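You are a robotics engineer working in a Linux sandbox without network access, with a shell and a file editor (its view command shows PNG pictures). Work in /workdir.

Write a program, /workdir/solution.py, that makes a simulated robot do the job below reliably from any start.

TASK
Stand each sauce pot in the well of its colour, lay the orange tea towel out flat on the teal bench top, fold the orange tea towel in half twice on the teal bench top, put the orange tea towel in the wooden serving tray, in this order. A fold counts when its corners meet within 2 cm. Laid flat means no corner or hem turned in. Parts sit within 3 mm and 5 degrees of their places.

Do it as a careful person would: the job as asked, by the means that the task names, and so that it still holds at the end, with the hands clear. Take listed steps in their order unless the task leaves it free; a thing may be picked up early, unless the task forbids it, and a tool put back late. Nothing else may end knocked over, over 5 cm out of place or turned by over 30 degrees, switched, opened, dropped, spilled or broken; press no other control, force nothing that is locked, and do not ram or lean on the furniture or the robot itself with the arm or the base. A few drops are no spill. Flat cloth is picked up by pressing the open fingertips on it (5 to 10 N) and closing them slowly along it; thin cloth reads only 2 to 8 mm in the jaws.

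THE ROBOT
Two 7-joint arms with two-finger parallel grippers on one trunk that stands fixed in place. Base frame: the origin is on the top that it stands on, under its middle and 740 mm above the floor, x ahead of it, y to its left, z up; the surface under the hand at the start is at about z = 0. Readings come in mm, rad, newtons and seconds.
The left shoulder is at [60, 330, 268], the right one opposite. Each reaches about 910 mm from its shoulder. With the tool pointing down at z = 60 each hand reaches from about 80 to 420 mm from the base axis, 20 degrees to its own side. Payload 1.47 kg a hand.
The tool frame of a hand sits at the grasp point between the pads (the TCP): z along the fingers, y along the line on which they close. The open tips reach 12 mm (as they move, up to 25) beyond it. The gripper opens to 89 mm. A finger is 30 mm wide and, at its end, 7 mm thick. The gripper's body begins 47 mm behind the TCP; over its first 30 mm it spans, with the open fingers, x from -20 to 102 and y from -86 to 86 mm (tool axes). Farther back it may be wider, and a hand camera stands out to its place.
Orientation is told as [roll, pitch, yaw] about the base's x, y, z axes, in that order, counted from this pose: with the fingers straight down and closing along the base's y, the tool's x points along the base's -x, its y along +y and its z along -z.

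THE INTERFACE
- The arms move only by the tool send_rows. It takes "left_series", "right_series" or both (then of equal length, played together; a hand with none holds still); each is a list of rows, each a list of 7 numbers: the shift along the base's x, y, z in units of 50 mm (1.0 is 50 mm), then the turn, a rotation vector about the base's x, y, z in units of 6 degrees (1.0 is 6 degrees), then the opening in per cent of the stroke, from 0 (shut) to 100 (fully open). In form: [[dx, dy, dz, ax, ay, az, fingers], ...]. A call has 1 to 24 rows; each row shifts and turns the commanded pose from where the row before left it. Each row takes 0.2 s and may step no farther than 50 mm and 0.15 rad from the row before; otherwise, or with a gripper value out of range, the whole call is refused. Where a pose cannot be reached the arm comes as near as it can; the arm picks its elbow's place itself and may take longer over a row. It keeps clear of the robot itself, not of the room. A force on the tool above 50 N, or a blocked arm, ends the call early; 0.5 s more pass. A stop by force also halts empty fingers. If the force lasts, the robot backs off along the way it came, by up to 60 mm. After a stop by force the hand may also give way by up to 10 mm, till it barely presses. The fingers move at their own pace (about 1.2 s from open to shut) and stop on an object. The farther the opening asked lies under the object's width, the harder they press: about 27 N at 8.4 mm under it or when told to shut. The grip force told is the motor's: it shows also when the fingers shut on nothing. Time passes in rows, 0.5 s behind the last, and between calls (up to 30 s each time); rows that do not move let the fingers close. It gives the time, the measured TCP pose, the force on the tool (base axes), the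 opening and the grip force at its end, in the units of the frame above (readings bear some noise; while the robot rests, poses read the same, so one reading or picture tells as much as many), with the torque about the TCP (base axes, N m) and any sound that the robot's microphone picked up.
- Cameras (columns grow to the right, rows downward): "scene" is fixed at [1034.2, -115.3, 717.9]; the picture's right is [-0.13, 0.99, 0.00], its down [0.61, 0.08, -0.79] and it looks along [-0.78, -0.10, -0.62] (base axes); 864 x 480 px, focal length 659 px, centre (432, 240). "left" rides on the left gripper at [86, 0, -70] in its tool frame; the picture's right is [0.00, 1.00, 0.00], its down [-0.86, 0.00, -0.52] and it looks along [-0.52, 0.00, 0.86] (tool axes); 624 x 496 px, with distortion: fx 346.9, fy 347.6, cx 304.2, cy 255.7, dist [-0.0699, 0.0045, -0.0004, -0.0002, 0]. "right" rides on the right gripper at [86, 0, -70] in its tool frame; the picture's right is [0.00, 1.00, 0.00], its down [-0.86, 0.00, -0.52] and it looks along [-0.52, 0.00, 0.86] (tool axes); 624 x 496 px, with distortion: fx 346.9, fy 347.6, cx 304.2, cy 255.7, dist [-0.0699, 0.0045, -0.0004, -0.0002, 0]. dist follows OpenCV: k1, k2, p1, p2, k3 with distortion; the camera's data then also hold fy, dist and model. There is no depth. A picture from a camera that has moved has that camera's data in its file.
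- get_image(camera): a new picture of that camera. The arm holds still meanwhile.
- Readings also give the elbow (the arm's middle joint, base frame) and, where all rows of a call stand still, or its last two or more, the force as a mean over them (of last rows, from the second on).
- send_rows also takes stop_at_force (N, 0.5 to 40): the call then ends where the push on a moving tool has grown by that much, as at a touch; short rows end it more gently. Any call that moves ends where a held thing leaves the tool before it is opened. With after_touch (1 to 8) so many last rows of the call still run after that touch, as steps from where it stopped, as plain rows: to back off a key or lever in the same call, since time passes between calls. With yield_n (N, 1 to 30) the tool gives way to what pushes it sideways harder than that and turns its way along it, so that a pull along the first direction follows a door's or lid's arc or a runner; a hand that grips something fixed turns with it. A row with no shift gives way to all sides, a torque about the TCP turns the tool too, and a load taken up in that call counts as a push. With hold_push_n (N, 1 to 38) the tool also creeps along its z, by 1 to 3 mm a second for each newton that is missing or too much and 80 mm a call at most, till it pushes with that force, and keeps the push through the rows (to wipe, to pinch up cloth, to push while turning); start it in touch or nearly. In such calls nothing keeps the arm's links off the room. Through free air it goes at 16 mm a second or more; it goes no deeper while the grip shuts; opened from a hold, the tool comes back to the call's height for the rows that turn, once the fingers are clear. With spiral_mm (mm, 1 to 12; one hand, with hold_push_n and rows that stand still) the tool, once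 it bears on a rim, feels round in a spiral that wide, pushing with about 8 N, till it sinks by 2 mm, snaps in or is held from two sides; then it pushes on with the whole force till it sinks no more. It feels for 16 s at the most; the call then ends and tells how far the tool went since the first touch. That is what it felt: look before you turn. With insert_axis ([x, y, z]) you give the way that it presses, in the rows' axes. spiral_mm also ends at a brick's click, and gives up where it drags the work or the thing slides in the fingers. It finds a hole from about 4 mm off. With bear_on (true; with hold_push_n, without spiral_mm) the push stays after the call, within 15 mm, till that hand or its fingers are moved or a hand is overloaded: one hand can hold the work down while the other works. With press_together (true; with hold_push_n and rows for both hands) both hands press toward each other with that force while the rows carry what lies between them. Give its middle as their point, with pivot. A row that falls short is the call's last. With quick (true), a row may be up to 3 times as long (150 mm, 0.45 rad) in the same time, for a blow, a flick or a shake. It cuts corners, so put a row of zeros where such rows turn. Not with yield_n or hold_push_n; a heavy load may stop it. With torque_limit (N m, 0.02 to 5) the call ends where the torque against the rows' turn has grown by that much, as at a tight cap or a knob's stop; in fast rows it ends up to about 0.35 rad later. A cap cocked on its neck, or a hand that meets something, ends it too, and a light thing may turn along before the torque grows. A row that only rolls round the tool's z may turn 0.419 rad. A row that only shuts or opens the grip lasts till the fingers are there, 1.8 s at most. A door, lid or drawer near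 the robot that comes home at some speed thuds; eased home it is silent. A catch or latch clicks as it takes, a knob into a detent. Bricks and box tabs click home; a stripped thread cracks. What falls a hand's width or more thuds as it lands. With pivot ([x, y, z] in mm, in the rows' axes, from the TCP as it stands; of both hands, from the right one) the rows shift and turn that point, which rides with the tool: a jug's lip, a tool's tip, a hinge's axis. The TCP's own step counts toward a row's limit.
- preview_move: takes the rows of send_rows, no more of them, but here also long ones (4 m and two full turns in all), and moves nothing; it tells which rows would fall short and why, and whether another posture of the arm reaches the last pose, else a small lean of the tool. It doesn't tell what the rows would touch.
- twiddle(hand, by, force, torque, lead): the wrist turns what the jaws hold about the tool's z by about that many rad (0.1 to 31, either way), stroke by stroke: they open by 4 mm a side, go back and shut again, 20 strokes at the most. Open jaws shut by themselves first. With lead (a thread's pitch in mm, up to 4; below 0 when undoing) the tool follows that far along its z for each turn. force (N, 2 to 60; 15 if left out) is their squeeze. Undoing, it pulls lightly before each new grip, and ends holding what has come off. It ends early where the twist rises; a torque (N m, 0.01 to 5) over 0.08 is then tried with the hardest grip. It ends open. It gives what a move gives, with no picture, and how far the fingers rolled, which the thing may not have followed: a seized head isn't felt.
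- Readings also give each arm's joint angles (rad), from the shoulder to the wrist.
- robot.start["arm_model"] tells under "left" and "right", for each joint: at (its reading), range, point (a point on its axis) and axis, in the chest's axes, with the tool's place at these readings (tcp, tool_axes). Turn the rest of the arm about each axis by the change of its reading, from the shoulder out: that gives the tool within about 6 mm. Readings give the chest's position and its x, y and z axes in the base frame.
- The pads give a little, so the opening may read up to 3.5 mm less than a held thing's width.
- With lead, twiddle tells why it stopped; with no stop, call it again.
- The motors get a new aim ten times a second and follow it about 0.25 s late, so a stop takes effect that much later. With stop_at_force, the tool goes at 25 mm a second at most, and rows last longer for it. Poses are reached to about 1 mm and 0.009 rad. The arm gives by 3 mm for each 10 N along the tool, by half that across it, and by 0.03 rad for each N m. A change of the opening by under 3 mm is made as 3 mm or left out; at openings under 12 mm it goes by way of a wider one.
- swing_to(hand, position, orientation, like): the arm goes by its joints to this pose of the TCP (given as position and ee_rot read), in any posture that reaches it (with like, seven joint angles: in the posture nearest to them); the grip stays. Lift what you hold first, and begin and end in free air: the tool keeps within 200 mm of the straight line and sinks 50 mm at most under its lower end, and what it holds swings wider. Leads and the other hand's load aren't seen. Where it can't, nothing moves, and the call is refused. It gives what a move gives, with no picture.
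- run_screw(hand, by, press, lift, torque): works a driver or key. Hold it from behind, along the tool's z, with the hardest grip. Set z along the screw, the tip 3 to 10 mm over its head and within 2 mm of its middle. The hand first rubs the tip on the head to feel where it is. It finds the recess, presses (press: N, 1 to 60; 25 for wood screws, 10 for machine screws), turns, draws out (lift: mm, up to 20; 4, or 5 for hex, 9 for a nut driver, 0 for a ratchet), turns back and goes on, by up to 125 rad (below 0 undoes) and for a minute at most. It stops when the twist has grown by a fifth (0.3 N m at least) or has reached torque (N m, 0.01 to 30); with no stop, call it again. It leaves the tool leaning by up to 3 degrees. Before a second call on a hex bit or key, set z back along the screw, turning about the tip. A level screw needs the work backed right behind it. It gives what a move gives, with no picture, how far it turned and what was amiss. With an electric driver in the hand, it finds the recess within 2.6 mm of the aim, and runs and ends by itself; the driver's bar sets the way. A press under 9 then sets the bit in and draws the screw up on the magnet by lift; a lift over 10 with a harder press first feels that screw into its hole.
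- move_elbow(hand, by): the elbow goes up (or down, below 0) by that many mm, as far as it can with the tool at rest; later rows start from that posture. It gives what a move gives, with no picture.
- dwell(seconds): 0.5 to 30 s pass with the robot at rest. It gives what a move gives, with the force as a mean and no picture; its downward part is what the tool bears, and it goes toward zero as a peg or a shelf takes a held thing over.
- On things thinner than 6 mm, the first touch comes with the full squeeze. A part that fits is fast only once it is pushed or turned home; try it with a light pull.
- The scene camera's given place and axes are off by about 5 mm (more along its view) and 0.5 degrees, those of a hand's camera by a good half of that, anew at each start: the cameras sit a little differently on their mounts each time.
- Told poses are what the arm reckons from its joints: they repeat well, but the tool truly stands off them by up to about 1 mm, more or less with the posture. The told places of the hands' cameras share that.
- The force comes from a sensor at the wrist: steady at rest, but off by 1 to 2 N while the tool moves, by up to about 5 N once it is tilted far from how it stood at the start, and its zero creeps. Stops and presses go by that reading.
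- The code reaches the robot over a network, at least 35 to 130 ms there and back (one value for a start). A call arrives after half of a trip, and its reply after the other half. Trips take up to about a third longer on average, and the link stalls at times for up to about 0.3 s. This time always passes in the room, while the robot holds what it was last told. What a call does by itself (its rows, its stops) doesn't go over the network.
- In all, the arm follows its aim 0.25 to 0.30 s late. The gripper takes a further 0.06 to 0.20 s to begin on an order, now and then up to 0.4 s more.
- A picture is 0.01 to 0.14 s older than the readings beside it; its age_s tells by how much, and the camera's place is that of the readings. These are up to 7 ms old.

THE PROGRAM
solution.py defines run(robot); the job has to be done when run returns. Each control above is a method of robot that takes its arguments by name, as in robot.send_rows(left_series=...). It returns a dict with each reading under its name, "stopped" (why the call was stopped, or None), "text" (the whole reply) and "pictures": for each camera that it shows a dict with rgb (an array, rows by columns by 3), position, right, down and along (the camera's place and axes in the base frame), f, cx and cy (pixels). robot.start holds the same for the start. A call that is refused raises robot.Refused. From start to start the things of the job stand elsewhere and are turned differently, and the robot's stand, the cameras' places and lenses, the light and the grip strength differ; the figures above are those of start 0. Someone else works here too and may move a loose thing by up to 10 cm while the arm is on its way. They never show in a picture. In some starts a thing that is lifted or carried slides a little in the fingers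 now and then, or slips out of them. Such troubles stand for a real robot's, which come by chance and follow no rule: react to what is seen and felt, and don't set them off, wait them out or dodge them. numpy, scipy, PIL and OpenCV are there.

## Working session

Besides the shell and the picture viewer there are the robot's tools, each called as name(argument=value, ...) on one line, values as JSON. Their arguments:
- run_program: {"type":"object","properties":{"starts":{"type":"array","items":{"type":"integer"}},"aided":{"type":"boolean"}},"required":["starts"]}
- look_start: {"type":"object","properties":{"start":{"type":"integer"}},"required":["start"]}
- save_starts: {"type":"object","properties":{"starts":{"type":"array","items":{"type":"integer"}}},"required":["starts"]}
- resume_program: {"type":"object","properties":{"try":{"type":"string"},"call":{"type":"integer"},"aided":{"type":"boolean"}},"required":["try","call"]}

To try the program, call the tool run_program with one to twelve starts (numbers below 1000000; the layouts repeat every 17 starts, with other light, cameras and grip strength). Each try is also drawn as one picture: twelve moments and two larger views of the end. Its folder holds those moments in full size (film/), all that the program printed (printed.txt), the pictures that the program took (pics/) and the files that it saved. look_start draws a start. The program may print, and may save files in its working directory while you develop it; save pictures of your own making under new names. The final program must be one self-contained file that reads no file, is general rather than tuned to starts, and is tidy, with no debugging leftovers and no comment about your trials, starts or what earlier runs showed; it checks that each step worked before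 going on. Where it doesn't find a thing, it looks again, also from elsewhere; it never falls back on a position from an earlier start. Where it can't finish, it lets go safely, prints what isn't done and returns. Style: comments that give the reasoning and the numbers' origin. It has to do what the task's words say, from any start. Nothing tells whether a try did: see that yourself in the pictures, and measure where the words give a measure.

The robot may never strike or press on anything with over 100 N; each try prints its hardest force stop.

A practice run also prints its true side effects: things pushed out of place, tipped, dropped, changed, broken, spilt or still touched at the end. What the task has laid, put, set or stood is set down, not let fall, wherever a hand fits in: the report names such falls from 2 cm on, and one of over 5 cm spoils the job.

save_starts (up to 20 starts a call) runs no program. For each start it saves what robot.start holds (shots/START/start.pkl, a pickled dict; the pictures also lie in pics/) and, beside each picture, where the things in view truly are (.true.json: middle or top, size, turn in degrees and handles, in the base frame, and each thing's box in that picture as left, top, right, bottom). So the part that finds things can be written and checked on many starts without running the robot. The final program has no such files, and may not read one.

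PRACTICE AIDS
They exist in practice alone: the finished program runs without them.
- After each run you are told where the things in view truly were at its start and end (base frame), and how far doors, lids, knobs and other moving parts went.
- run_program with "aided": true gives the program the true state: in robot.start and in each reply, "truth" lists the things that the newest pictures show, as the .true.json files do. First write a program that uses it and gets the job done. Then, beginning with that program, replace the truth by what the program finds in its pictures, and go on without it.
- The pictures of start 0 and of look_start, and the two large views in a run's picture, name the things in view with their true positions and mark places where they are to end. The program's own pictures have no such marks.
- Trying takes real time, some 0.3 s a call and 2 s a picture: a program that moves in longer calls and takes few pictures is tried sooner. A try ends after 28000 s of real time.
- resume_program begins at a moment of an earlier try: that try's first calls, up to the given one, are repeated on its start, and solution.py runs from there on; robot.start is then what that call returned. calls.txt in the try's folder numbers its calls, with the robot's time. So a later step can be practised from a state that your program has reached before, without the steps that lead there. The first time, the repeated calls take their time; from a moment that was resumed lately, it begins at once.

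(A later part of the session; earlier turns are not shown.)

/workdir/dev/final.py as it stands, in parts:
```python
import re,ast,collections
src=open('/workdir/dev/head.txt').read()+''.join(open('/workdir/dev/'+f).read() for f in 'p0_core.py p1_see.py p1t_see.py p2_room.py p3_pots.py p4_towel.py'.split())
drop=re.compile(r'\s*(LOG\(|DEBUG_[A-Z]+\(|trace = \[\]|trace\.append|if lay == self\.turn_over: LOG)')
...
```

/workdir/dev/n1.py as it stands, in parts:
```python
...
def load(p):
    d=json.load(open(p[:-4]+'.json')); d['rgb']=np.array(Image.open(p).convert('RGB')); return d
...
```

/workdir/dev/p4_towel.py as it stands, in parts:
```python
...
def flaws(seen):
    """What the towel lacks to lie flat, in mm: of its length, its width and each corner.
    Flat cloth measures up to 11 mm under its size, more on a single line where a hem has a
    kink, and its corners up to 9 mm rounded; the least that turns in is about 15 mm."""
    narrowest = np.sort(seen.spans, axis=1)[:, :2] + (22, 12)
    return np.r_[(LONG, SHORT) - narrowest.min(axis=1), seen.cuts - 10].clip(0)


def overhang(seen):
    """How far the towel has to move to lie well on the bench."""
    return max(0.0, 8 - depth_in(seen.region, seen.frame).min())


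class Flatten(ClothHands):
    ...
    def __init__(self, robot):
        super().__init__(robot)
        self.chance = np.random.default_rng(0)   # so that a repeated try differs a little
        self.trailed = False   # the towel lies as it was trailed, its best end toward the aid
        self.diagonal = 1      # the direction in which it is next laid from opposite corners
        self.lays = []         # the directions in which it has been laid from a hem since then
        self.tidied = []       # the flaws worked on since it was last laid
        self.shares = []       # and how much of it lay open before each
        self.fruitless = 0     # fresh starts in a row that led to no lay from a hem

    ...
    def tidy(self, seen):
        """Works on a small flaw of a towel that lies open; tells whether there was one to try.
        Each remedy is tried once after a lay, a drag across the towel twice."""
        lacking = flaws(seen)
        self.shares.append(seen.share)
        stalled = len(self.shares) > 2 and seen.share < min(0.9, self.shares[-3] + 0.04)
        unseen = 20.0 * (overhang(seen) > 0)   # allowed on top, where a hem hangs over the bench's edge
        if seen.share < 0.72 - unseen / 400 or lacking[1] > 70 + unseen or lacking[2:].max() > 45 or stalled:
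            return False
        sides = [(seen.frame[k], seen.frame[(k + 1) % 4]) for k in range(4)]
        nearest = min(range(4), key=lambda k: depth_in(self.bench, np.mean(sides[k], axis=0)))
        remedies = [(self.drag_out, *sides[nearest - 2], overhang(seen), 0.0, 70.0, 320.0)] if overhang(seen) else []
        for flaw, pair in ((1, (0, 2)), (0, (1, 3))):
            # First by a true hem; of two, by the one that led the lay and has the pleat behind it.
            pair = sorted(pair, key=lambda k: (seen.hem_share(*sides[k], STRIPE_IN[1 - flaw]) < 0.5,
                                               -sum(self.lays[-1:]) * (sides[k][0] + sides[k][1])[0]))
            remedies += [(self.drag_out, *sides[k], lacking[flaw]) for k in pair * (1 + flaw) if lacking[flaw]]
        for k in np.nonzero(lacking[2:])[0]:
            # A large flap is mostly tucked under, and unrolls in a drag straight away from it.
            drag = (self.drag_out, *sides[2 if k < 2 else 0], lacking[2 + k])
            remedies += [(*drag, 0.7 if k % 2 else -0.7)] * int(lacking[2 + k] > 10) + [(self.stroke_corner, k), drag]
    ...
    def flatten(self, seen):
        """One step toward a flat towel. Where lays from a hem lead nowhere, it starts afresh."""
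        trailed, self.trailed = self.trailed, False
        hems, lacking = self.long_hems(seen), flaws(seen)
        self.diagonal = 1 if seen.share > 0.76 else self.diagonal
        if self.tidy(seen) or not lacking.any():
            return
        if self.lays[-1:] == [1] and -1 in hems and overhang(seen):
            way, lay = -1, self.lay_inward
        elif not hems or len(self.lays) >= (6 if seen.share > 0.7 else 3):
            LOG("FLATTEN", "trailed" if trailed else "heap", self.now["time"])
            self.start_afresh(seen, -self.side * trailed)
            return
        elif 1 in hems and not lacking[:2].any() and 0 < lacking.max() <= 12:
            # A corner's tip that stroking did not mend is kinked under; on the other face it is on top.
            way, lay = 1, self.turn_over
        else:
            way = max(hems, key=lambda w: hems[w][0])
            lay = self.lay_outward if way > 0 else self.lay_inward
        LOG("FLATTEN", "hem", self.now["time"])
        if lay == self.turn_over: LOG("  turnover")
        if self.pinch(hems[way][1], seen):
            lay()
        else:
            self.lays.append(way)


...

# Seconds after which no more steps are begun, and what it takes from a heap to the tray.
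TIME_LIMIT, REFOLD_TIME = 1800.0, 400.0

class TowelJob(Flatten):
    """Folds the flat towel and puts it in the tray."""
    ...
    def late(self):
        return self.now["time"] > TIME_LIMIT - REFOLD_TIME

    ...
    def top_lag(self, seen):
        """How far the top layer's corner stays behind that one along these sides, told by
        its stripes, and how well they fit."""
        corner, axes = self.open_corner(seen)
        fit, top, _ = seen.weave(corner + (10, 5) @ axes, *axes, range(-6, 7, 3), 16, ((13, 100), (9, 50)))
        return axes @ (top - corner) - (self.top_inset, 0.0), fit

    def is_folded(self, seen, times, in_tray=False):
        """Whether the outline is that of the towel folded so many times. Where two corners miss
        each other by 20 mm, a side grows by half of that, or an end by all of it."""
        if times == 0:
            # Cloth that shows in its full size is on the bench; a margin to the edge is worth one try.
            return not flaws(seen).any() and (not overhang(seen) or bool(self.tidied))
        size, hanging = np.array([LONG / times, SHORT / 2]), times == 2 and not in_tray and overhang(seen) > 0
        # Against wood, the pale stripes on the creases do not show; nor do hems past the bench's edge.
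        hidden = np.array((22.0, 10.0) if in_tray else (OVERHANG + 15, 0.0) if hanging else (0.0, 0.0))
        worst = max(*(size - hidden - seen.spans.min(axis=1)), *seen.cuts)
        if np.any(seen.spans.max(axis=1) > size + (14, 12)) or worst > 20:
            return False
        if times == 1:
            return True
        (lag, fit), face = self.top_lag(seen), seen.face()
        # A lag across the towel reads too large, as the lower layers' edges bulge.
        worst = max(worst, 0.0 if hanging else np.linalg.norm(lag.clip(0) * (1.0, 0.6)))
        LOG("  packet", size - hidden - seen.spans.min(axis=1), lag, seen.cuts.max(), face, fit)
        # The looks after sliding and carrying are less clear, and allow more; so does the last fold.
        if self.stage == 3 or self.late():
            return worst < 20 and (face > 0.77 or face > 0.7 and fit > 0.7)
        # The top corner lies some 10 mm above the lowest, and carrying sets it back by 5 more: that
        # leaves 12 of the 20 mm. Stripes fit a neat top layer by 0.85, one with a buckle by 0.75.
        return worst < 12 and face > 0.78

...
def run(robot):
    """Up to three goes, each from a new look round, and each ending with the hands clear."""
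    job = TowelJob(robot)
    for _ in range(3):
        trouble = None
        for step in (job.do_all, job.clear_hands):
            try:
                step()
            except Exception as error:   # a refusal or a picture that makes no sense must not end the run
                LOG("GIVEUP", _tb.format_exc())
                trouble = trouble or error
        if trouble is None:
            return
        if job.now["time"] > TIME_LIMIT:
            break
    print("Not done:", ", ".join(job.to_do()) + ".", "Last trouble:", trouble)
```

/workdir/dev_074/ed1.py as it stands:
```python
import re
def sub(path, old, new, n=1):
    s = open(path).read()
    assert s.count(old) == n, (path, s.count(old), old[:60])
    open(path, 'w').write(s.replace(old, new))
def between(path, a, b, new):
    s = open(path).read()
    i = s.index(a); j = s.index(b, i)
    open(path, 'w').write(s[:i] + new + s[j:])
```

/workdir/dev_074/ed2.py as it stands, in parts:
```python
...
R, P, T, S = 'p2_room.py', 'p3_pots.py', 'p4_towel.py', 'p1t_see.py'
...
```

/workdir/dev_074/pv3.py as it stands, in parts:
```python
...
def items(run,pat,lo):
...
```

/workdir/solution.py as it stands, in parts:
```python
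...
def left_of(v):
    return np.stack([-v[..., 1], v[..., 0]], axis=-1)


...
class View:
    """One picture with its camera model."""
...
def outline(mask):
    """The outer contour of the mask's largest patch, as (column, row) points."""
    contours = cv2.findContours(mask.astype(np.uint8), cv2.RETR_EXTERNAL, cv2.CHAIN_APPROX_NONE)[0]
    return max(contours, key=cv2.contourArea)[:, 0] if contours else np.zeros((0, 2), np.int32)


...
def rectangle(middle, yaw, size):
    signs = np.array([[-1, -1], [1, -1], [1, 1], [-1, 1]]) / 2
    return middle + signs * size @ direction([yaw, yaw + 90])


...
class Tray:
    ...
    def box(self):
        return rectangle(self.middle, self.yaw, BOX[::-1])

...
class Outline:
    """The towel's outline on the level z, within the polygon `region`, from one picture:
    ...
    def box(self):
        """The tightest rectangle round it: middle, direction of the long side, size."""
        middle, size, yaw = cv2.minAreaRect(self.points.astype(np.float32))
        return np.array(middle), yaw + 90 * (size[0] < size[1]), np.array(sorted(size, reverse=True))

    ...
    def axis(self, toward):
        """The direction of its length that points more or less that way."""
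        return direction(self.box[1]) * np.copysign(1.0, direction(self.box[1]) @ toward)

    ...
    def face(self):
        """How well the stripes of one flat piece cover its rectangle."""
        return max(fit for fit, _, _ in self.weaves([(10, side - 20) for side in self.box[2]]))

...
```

View /workdir/v/seq_A.png

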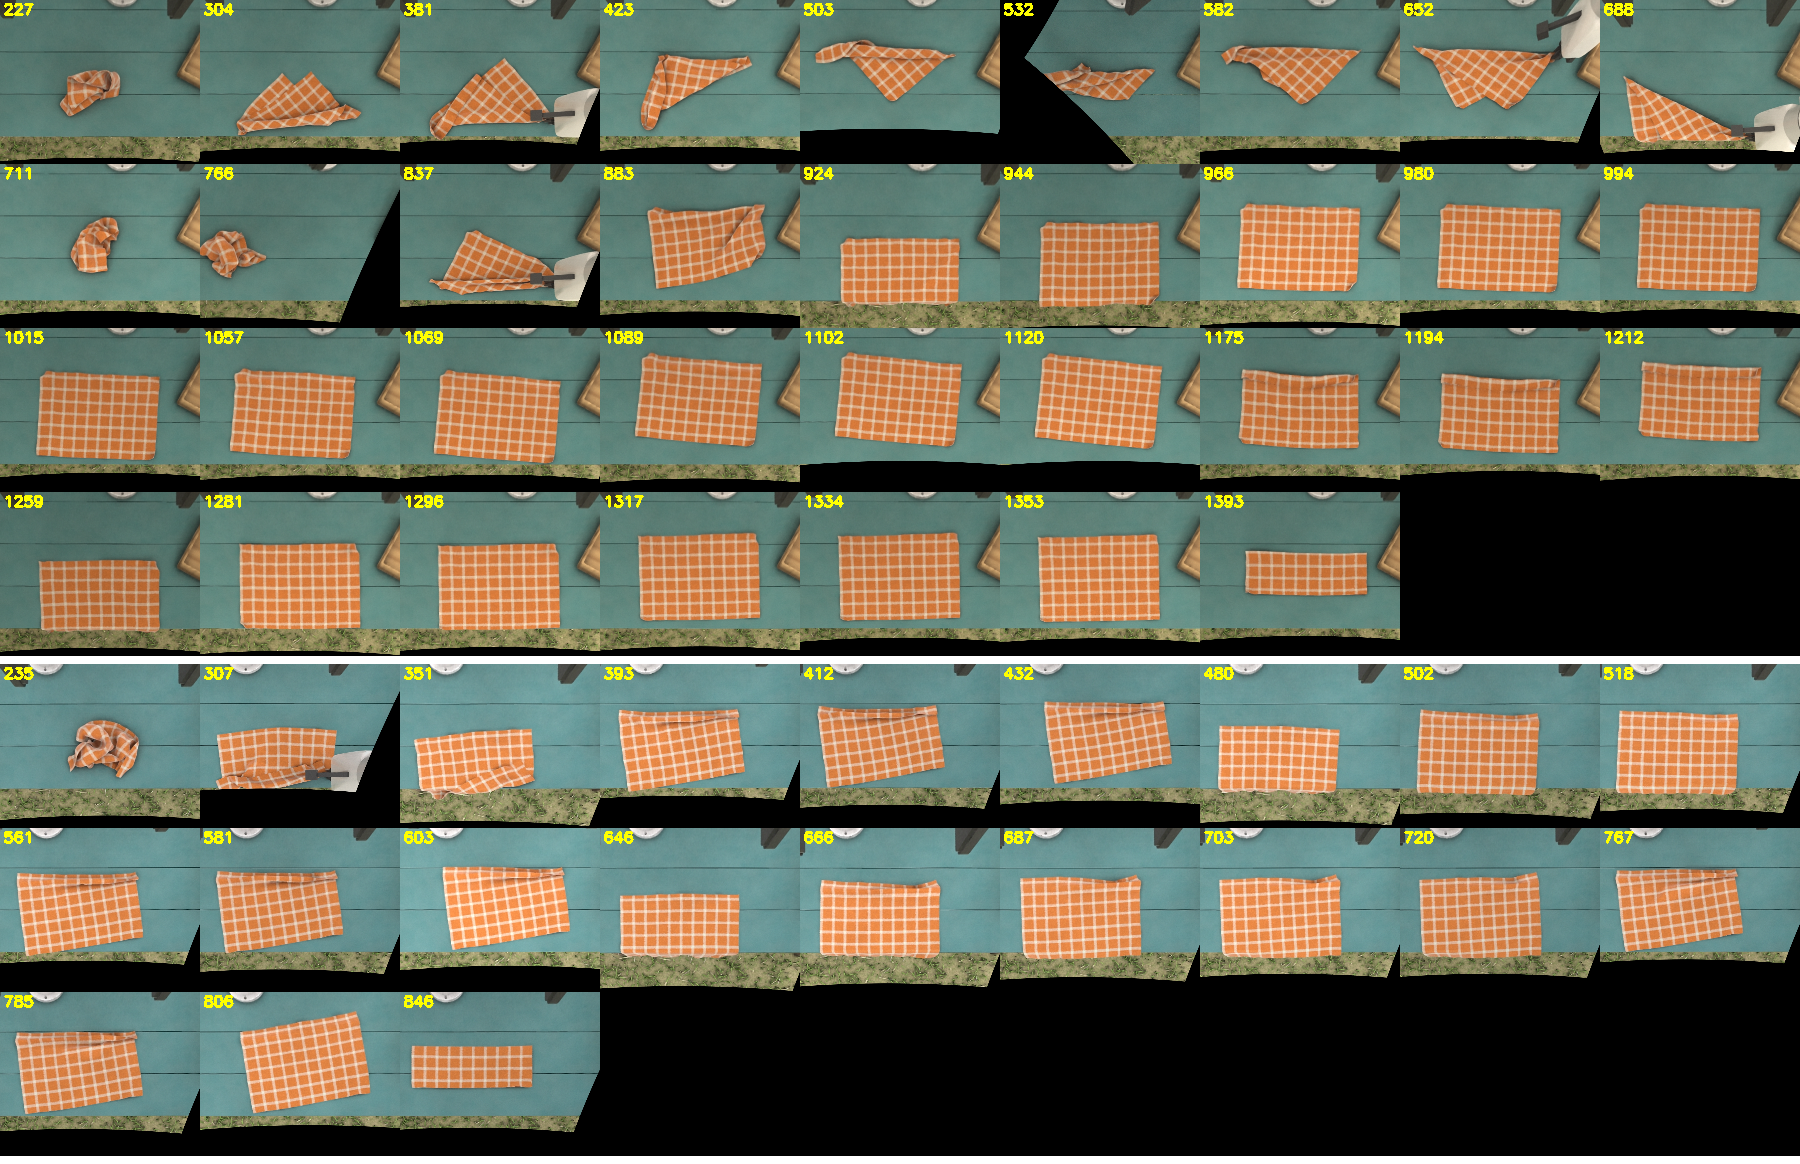

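View /workdir/v/seq_B.png

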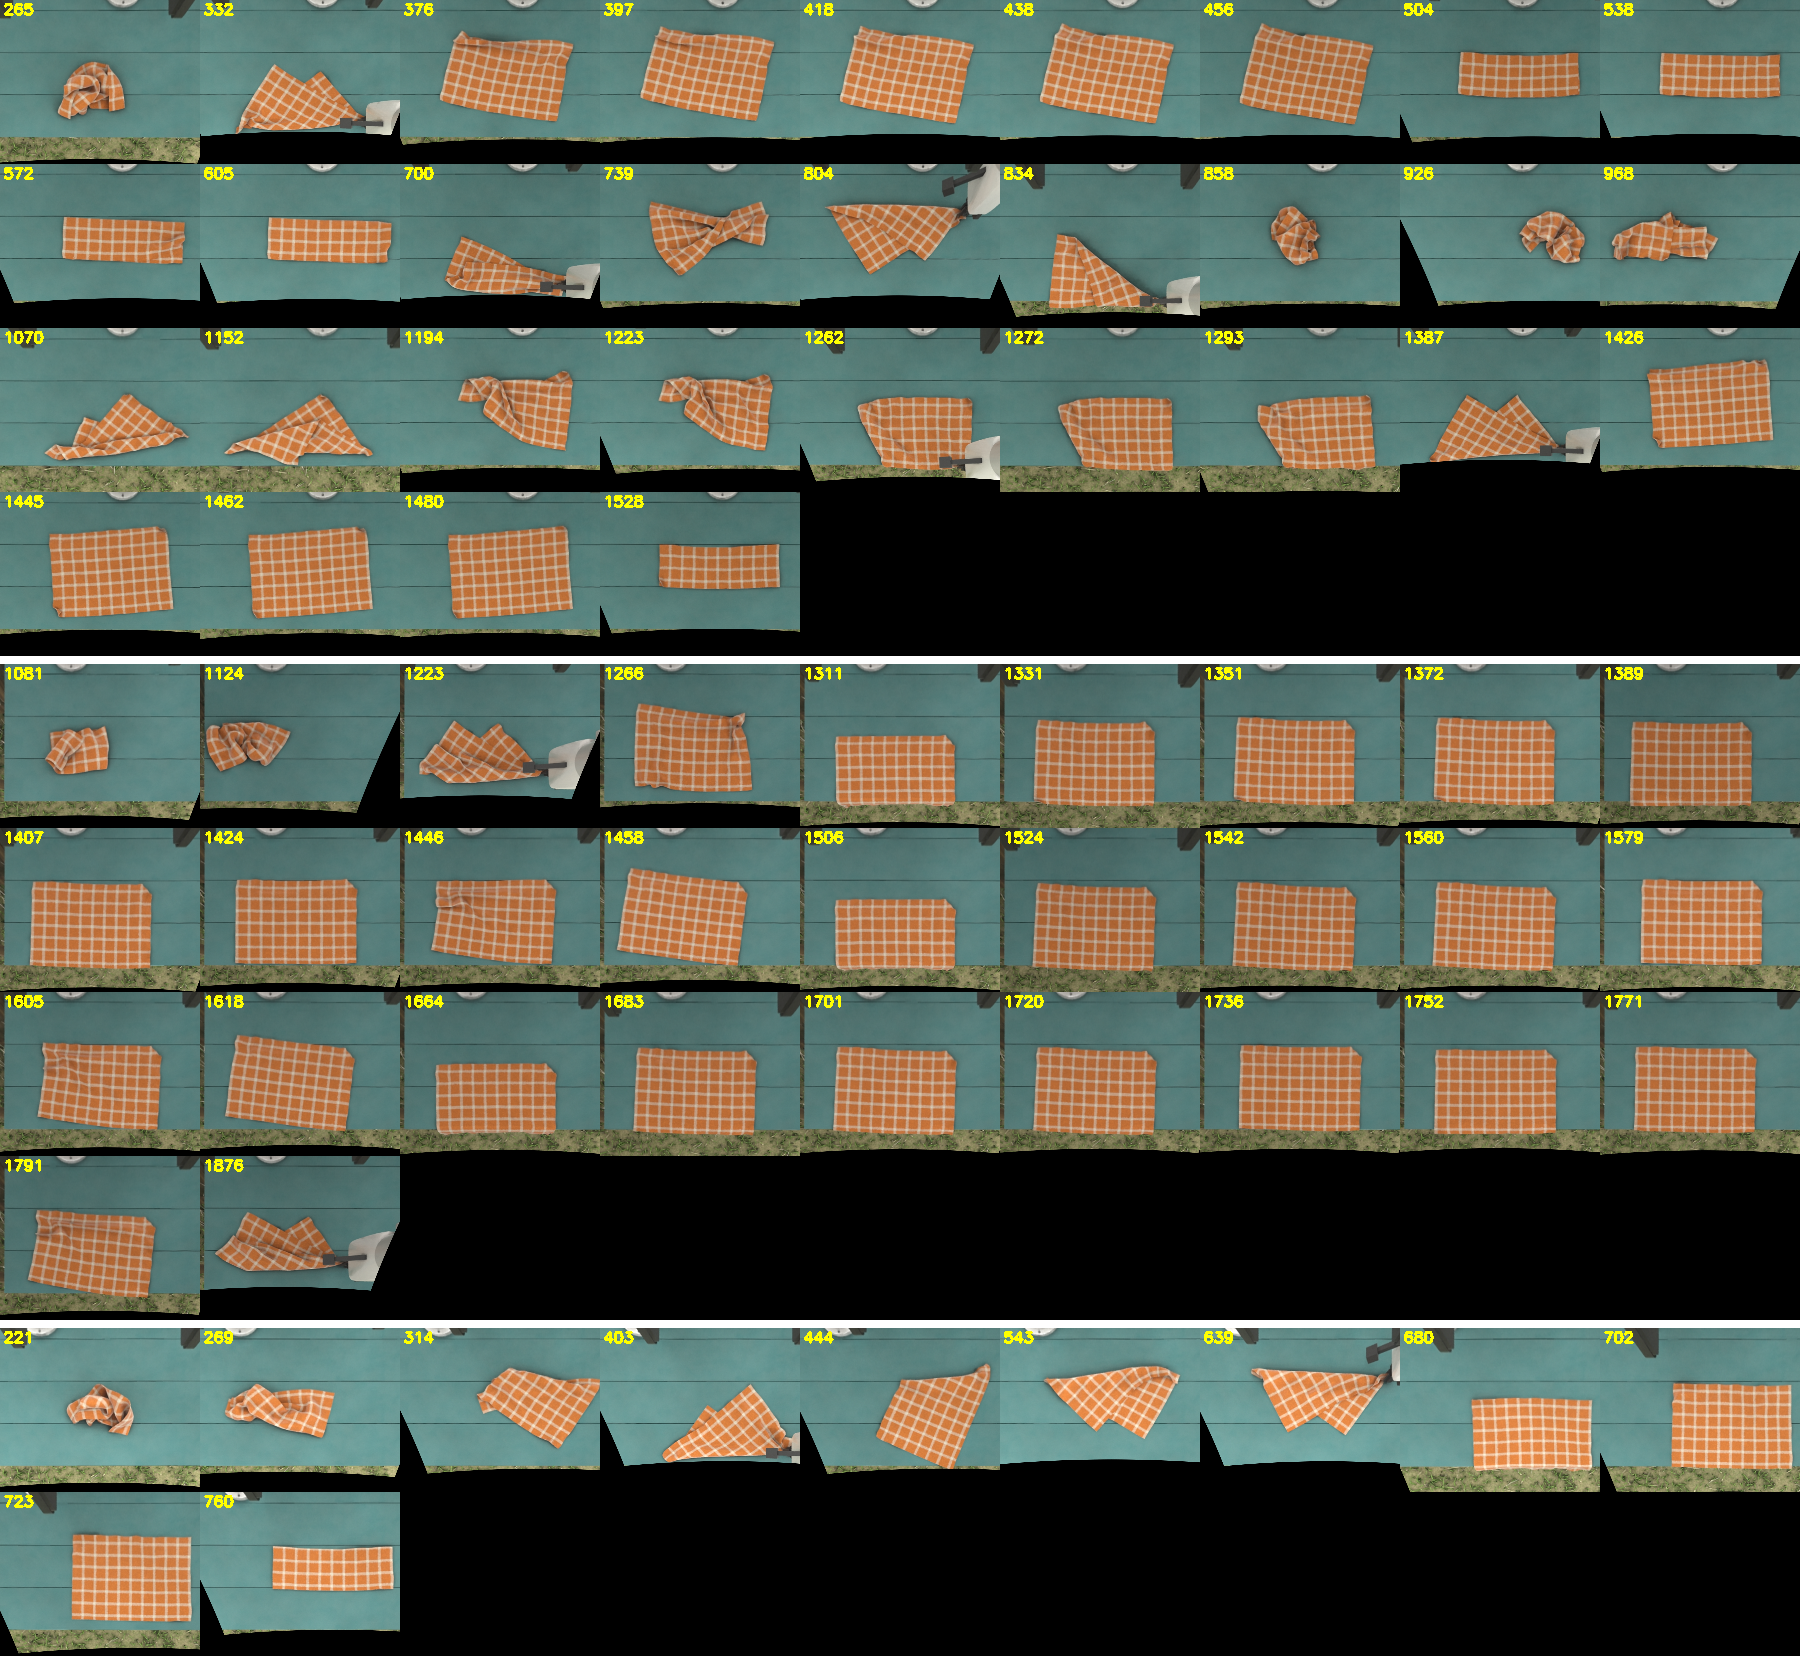

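```bash
cd /workdir/dev; cp p4_towel.py p4_towel_083.py; cp ../solution.py solution_083.py; cat > ed85.py <<'E'
from ed1 import *
P='p4_towel.py'
sub(P,'''        Each remedy is tried once after a lay, a drag across the towel twice."""''',
      '''        Each remedy is tried once after a lay, a drag across the towel or in from the edge twice."""''')
sub(P,'''        remedies = [(self.drag_out, *sides[nearest - 2], overhang(seen), 0.0, 70.0, 320.0)] if overhang(seen) else []
''','''        # What hangs over the edge is missing from the outline. A drag goes 50 mm farther than what is
        # lacking, and 35 are enough here: the hem then lies 20 mm in, where its corners show clearly.
        over = max(overhang(seen), lacking[1 - nearest % 2] - 15)
        remedies = [(self.drag_out, *sides[nearest - 2], over, 0.0, 70.0, 320.0)] * 2 if overhang(seen) else []
''')
sub(P,'''        elif 1 in hems and not lacking[:2].any() and 0 < lacking.max() <= 12:
            # A corner's tip that stroking did not mend is kinked under; on the other face it is on top.
''','''        elif 1 in hems and (not lacking[:2].any() and lacking.max() <= 12
                            or self.lays[-1:] == [1] and lacking[:2].max() < 12 and lacking[2:].any()):
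            # A corner's tip that stroking did not mend is kinked under, and so is a larger corner that
            # outlasts a lay outward. On the other face it is on top.
''')
sub(P,'''        (lag, fit), face = self.top_lag(seen), seen.face()
''','''        (lag, fit), face = self.top_lag(seen), seen.face()
        # In the tray the corners lie up to 15 mm above each other, which leaves 13 of the 20 mm, and
        # the outline misses 5 mm of a pale hem. More lag is worth a new fold while there is time.
        if in_tray and np.linalg.norm(lag.clip(0)) > 8 and not self.late():
            return False
''')
sub(P,'''# Seconds after which no more steps are begun, and what it takes from a heap to the tray.
TIME_LIMIT, REFOLD_TIME = 1800.0, 400.0''','''# Seconds after which no more steps are begun, and what it may take from a heap to the tray.
# A run may last 28000 s of real time, and a second of the robot's takes up to 4 of these.
TIME_LIMIT, REFOLD_TIME = 6000.0, 1000.0''')
sub(P,'"""Up to three goes,','"""Up to five goes,')
sub(P,'''    job = TowelJob(robot)
    for _ in range(3):''','''    job = TowelJob(robot)
    for _ in range(5):''')
E
python3 ed85.py; python3 final.py; cd ..; diff dev/solution_083.py solution.py; cat > dev/n5.py <<'E'
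exec(open('/workdir/dev/n1.py').read().split("T={")[0])
import pickle
class Tr: footprint=np.array([[0,900],[10,900],[10,910],[0,910.]])
def job(front,back):
    j=S.TowelJob.__new__(S.TowelJob); j.now={'time':1000.}; j.bench=np.array([[back,-680],[front,-680],[front,100],[back,100.]])
    j.shares=[];j.tidied=[];j.lays=[1];j.trailed=False;j.diagonal=1; return j
def pic(s,t):
    d='runs/083_start%d'%s; im=[float(c[1]) for c in (l.split() for l in open(d+'/calls.txt') if l[0].isdigit()) if c[3]=='get_image']
    ps=[p for p in sorted(glob.glob(d+'/pics/*.png'),key=lambda p:int(os.path.basename(p).split('_')[0])) if not os.path.basename(p).startswith('000')]
    return S.View(load(ps[int(np.argmin(np.abs(np.array(im)-t)))]))
for s,ts,front in ((148,(915.8,934.5),500),(148,(1049.7,1068.7),500),(146,(1476,1498),550),(145,(1311,1331),550)):
    j=job(front,-150)
    def drag_out(seen,a,b,lack,*r): print('   drag by side at x',round((a+b)[0]/2),'run',round(min(lack+50,100)),r); return True
    j.drag_out=drag_out
    for t in ts:
        seen=S.Outline(pic(s,t),j.bench,Tr,2.0); print(s,t,S.flaws(seen).round(),round(S.overhang(seen))); print('   ->',j.tidy(seen))
for s,t,front in ((146,1596.9,550),(145,1458,550),(145,1618,550),(141,603,500),(148,1452,500)):
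    j=job(front,-150); j.tidy=lambda seen:False; j.long_hems=lambda seen:{1:(1,None)}; j.pinch=lambda *a:True
    for n in ('turn_over','lay_outward','lay_inward'): setattr(j,n,lambda n=n:print('   ',n))
    j.bench[2:,1]=200
    seen=S.Outline(pic(s,t),j.bench,Tr,2.0); print(s,t,S.flaws(seen).round(),round(S.overhang(seen))); j.flatten(seen)
# the tray check on this batch's pictures
T={'139':((293,377),-173,21.6,(230,463),-5),'140':((321,0),-29,28.4,(308,107),-5),'141':((304,392),176,14,(372,291),-5),'142':((302,175),153,8.4,(315,60),-5),'143':((356,45),76,33.9,(463,84),-5),'144':((257,254),-21,43,(280,153),5),'147':((286,498),85,25.1,(382,567),5)}
P={k:p for k,p,*_ in pickle.load(open('/tmp/n2.pkl','rb'))}
for k,(mid,yaw,sp,cor,inset) in T.items():
    mid=np.array(mid,float); seen=S.Outline(S.View(load(P['083_start'+k])),S.rectangle(mid,yaw,np.array([250.,190.])),None,14.0)
    j=job(500,0); j.stage=3; j.open_end=seen.axis(np.array(cor)-mid); j.winding=np.sign(S.left_of(j.open_end)@(np.array(cor)-seen.box[0])); j.top_inset=inset
    print(k,'true',sp,'lag',j.top_lag(seen)[0].round(),'accepted',j.is_folded(seen,2,in_tray=True))
E
python3 dev/n5.py
```

```text
2851 lines; longest 144
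2275c2275
<         Each remedy is tried once after a lay, a drag across the towel twice."""
---
>         Each remedy is tried once after a lay, a drag across the towel or in from the edge twice."""
2284c2284,2287
<         remedies = [(self.drag_out, *sides[nearest - 2], overhang(seen), 0.0, 70.0, 320.0)] if overhang(seen) else []
---
>         # What hangs over the edge is missing from the outline. A drag goes 50 mm farther than what is
>         # lacking, and 35 are enough here: the hem then lies 20 mm in, where its corners show clearly.
>         over = max(overhang(seen), lacking[1 - nearest % 2] - 15)
>         remedies = [(self.drag_out, *sides[nearest - 2], over, 0.0, 70.0, 320.0)] * 2 if overhang(seen) else []
2319,2320c2322,2325
<         elif 1 in hems and not lacking[:2].any() and 0 < lacking.max() <= 12:
<             # A corner's tip that stroking did not mend is kinked under; on the other face it is on top.
---
>         elif 1 in hems and (not lacking[:2].any() and lacking.max() <= 12
>                             or self.lays[-1:] == [1] and lacking[:2].max() < 12 and lacking[2:].any()):
>             # A corner's tip that stroking did not mend is kinked under, and so is a larger corner that
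>             # outlasts a lay outward. On the other face it is on top.
2355,2356c2360,2362
< # Seconds after which no more steps are begun, and what it takes from a heap to the tray.
< TIME_LIMIT, REFOLD_TIME = 1800.0, 400.0
---
> # Seconds after which no more steps are begun, and what it may take from a heap to the tray.
> # A run may last 28000 s of real time, and a second of the robot's takes up to 4 of these.
> TIME_LIMIT, REFOLD_TIME = 6000.0, 1000.0
2402a2409,2412
>         # In the tray the corners lie up to 15 mm above each other, which leaves 13 of the 20 mm, and
>         # the outline misses 5 mm of a pale hem. More lag is worth a new fold while there is time.
>         if in_tray and np.linalg.norm(lag.clip(0)) > 8 and not self.late():
>             return False
2828c2838
<     """Up to three goes, each from a new look round, and each ending with the hands clear."""
---
>     """Up to five goes, each from a new look round, and each ending with the hands clear."""
2830c2840
<     for _ in range(3):
---
>     for _ in range(5):
148 915.8 [ 0. 51.  0.  0.  0.  0.] 8
   drag by side at x 272 run 86 (0.0, 70.0, 320.0)
   -> True
148 934.5 [0. 0. 0. 2. 0. 0.] 8
   drag by side at x 221 run 58 (0.0, 70.0, 320.0)
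   -> True
148 1049.7 [ 0. 52.  0.  0.  0.  2.] 8
   drag by side at x 274 run 87 (0.0, 70.0, 320.0)
   -> True
148 1068.7 [0. 0. 0. 2. 0. 1.] 8
   drag by side at x 221 run 58 (0.0, 70.0, 320.0)
   -> True
146 1476 [ 7. 64.  0.  0.  0. 24.] 8
   drag by side at x 334 run 99 (0.0, 70.0, 320.0)
   -> True
146 1498 [11. 25.  0.  0.  0. 25.] 8
   drag by side at x 282 run 60 (0.0, 70.0, 320.0)
   -> True
145 1311 [ 0. 53.  2.  0. 10.  0.] 11
   drag by side at x 332 run 88 (0.0, 70.0, 320.0)
   -> True
145 1331 [ 0. 11.  0.  0. 11.  0.] 13
   drag by side at x 283 run 63 (0.0, 70.0, 320.0)
   -> True
146 1596.9 [ 0.  0.  0.  0.  0. 22.] 1
    turn_over
145 1458 [ 0.  0.  0.  0. 15.  0.] 22
    turn_over
145 1618 [ 0.  0.  0.  0. 13.  0.] 26
    turn_over
141 603 [145.  49.   0.   0.   0.   0.] 12
    lay_outward
148 1452 [0. 0. 0. 0. 0. 7.] 11
    turn_over
139 true 21.6 lag [5. 9.] accepted False
140 true 28.4 lag [11. 12.] accepted False
141 true 14 lag [-1.  5.] accepted True
142 true 8.4 lag [-0.  4.] accepted True
143 true 33.9 lag [20. 10.] accepted False
144 true 43 lag [-6. 12.] accepted False
147 true 25.1 lag [-10.  11.] accepted False
```

```bash
cd /workdir; sed -i 's/# so that a repeated try differs a little/# so that a repeated attempt differs a little/' dev/p4_towel.py; (cd dev; python3 final.py); python3 -c "
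import importlib.util
s=importlib.util.spec_from_file_location('S','solution.py'); m=importlib.util.module_from_spec(s); s.loader.exec_module(m); print(m.TIME_LIMIT, m.run)"; sed -n 1,32p solution.py; grep -nE "open\(|np\.load|pickle|imread|imwrite|\.save\(|print\(" solution.py; grep -niE "three goes|1800|\b(trial|practice|earlier run)" solution.py; python3 dev/n5.py | tail -7; python3 - <<'E'
import numpy as np
R={139:((296,346),-173,[(383,231),(336,224),(287,219),(238,213)]),140:((336,27),-29,[(331,172),(375,149),(417,126),(460,101)]),141:((302,361),176,[(366,231),(317,235),(270,238),(220,241)]),142:((288,147),153,[(295,3),(252,25),(209,46),(166,68)]),143:((326,53),76,[(187,14),(198,60),(211,107),(224,155)]),144:((268,283),-21,[(246,426),(292,408),(336,390),(382,374)]),145:((327,374),-134,[(467,341),(433,306),(401,269),(367,236)]),146:((291,194),-101,[(426,242),(419,194),(409,147),(401,99)]),147:((255,501),85,[(125,439),(129,488),(134,536),(137,584)]),148:((346,222),-1,[(274,348),(323,347),(371,347),(421,347)])}
for k,(m,a,p) in R.items():
    a=np.radians(a); print(k,((np.array(p)-m)@np.array([[np.cos(a),-np.sin(a)],[np.sin(a),np.cos(a)]])).round().astype(int).tolist())
E
```

```text
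2851 lines; longest 144
6000.0 <function run at 0x7f87d8125d00>
"""Stands four sauce pots in their wells, lays a tea towel flat, folds it twice and puts it
in the serving tray. Lengths are in mm and angles in degrees, in the robot's base frame.

All places come from pictures. Each pot is taken from above, measured in the hand and lowered
into the well of its colour. The towel is opened by lifting it at corners and hems, and its
last flaws are dragged or stroked out. It is folded lengthwise with both hands and across
with one, slid to the bench's edge, taken there by all four hems and laid in the tray. After
each step a picture tells whether it worked; if not, the step or the whole folding is redone.
"""

import itertools
from collections import namedtuple
from functools import cached_property

import cv2
import numpy as np
from scipy import ndimage, optimize, signal
from scipy.spatial.transform import Rotation

HANDS = ("left", "right")
UP = np.array([0.0, 0.0, 1.0])
TOOL_DOWN = np.diag([-1.0, 1.0, -1.0])   # tool axes at roll = pitch = yaw = 0
TEAL = np.array([0.345, 0.51, 0.51])     # the bench's colour in a neutral picture
STROKE = 89.0                            # mm between the fully open fingers


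class GiveUp(Exception):
    """A step cannot be finished; the message says what is not done."""


# ----------------------------------------------------------------- geometry

463:    def footprint(self):
2806:                print("%.0f s: the towel is %s." % (self.now["time"], (("not yet flat",) + AIMS)[self.stage]))
2851:    print("Not done:", ", ".join(job.to_do()) + ".", "Last trouble:", trouble)
139 true 21.6 lag [5. 9.] accepted False
140 true 28.4 lag [11. 12.] accepted False
141 true 14 lag [-1.  5.] accepted True
142 true 8.4 lag [-0.  4.] accepted True
143 true 33.9 lag [20. 10.] accepted False
144 true 43 lag [-6. 12.] accepted False
147 true 25.1 lag [-10.  11.] accepted False
139 [[-72, 125], [-25, 126], [24, 125], [74, 125]]
140 [[-75, 124], [-25, 126], [23, 126], [73, 125]]
141 [[-73, 125], [-24, 125], [23, 125], [73, 125]]
142 [[-72, 125], [-23, 125], [25, 126], [73, 126]]
143 [[-71, 125], [-24, 126], [25, 125], [74, 124]]
144 [[-72, 126], [-22, 125], [25, 124], [74, 126]]
145 [[-74, 124], [-25, 123], [24, 126], [71, 125]]
146 [[-73, 123], [-24, 126], [24, 125], [72, 126]]
147 [[-73, 124], [-24, 124], [24, 124], [72, 125]]
148 [[-74, 125], [-25, 125], [23, 125], [73, 126]]
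```

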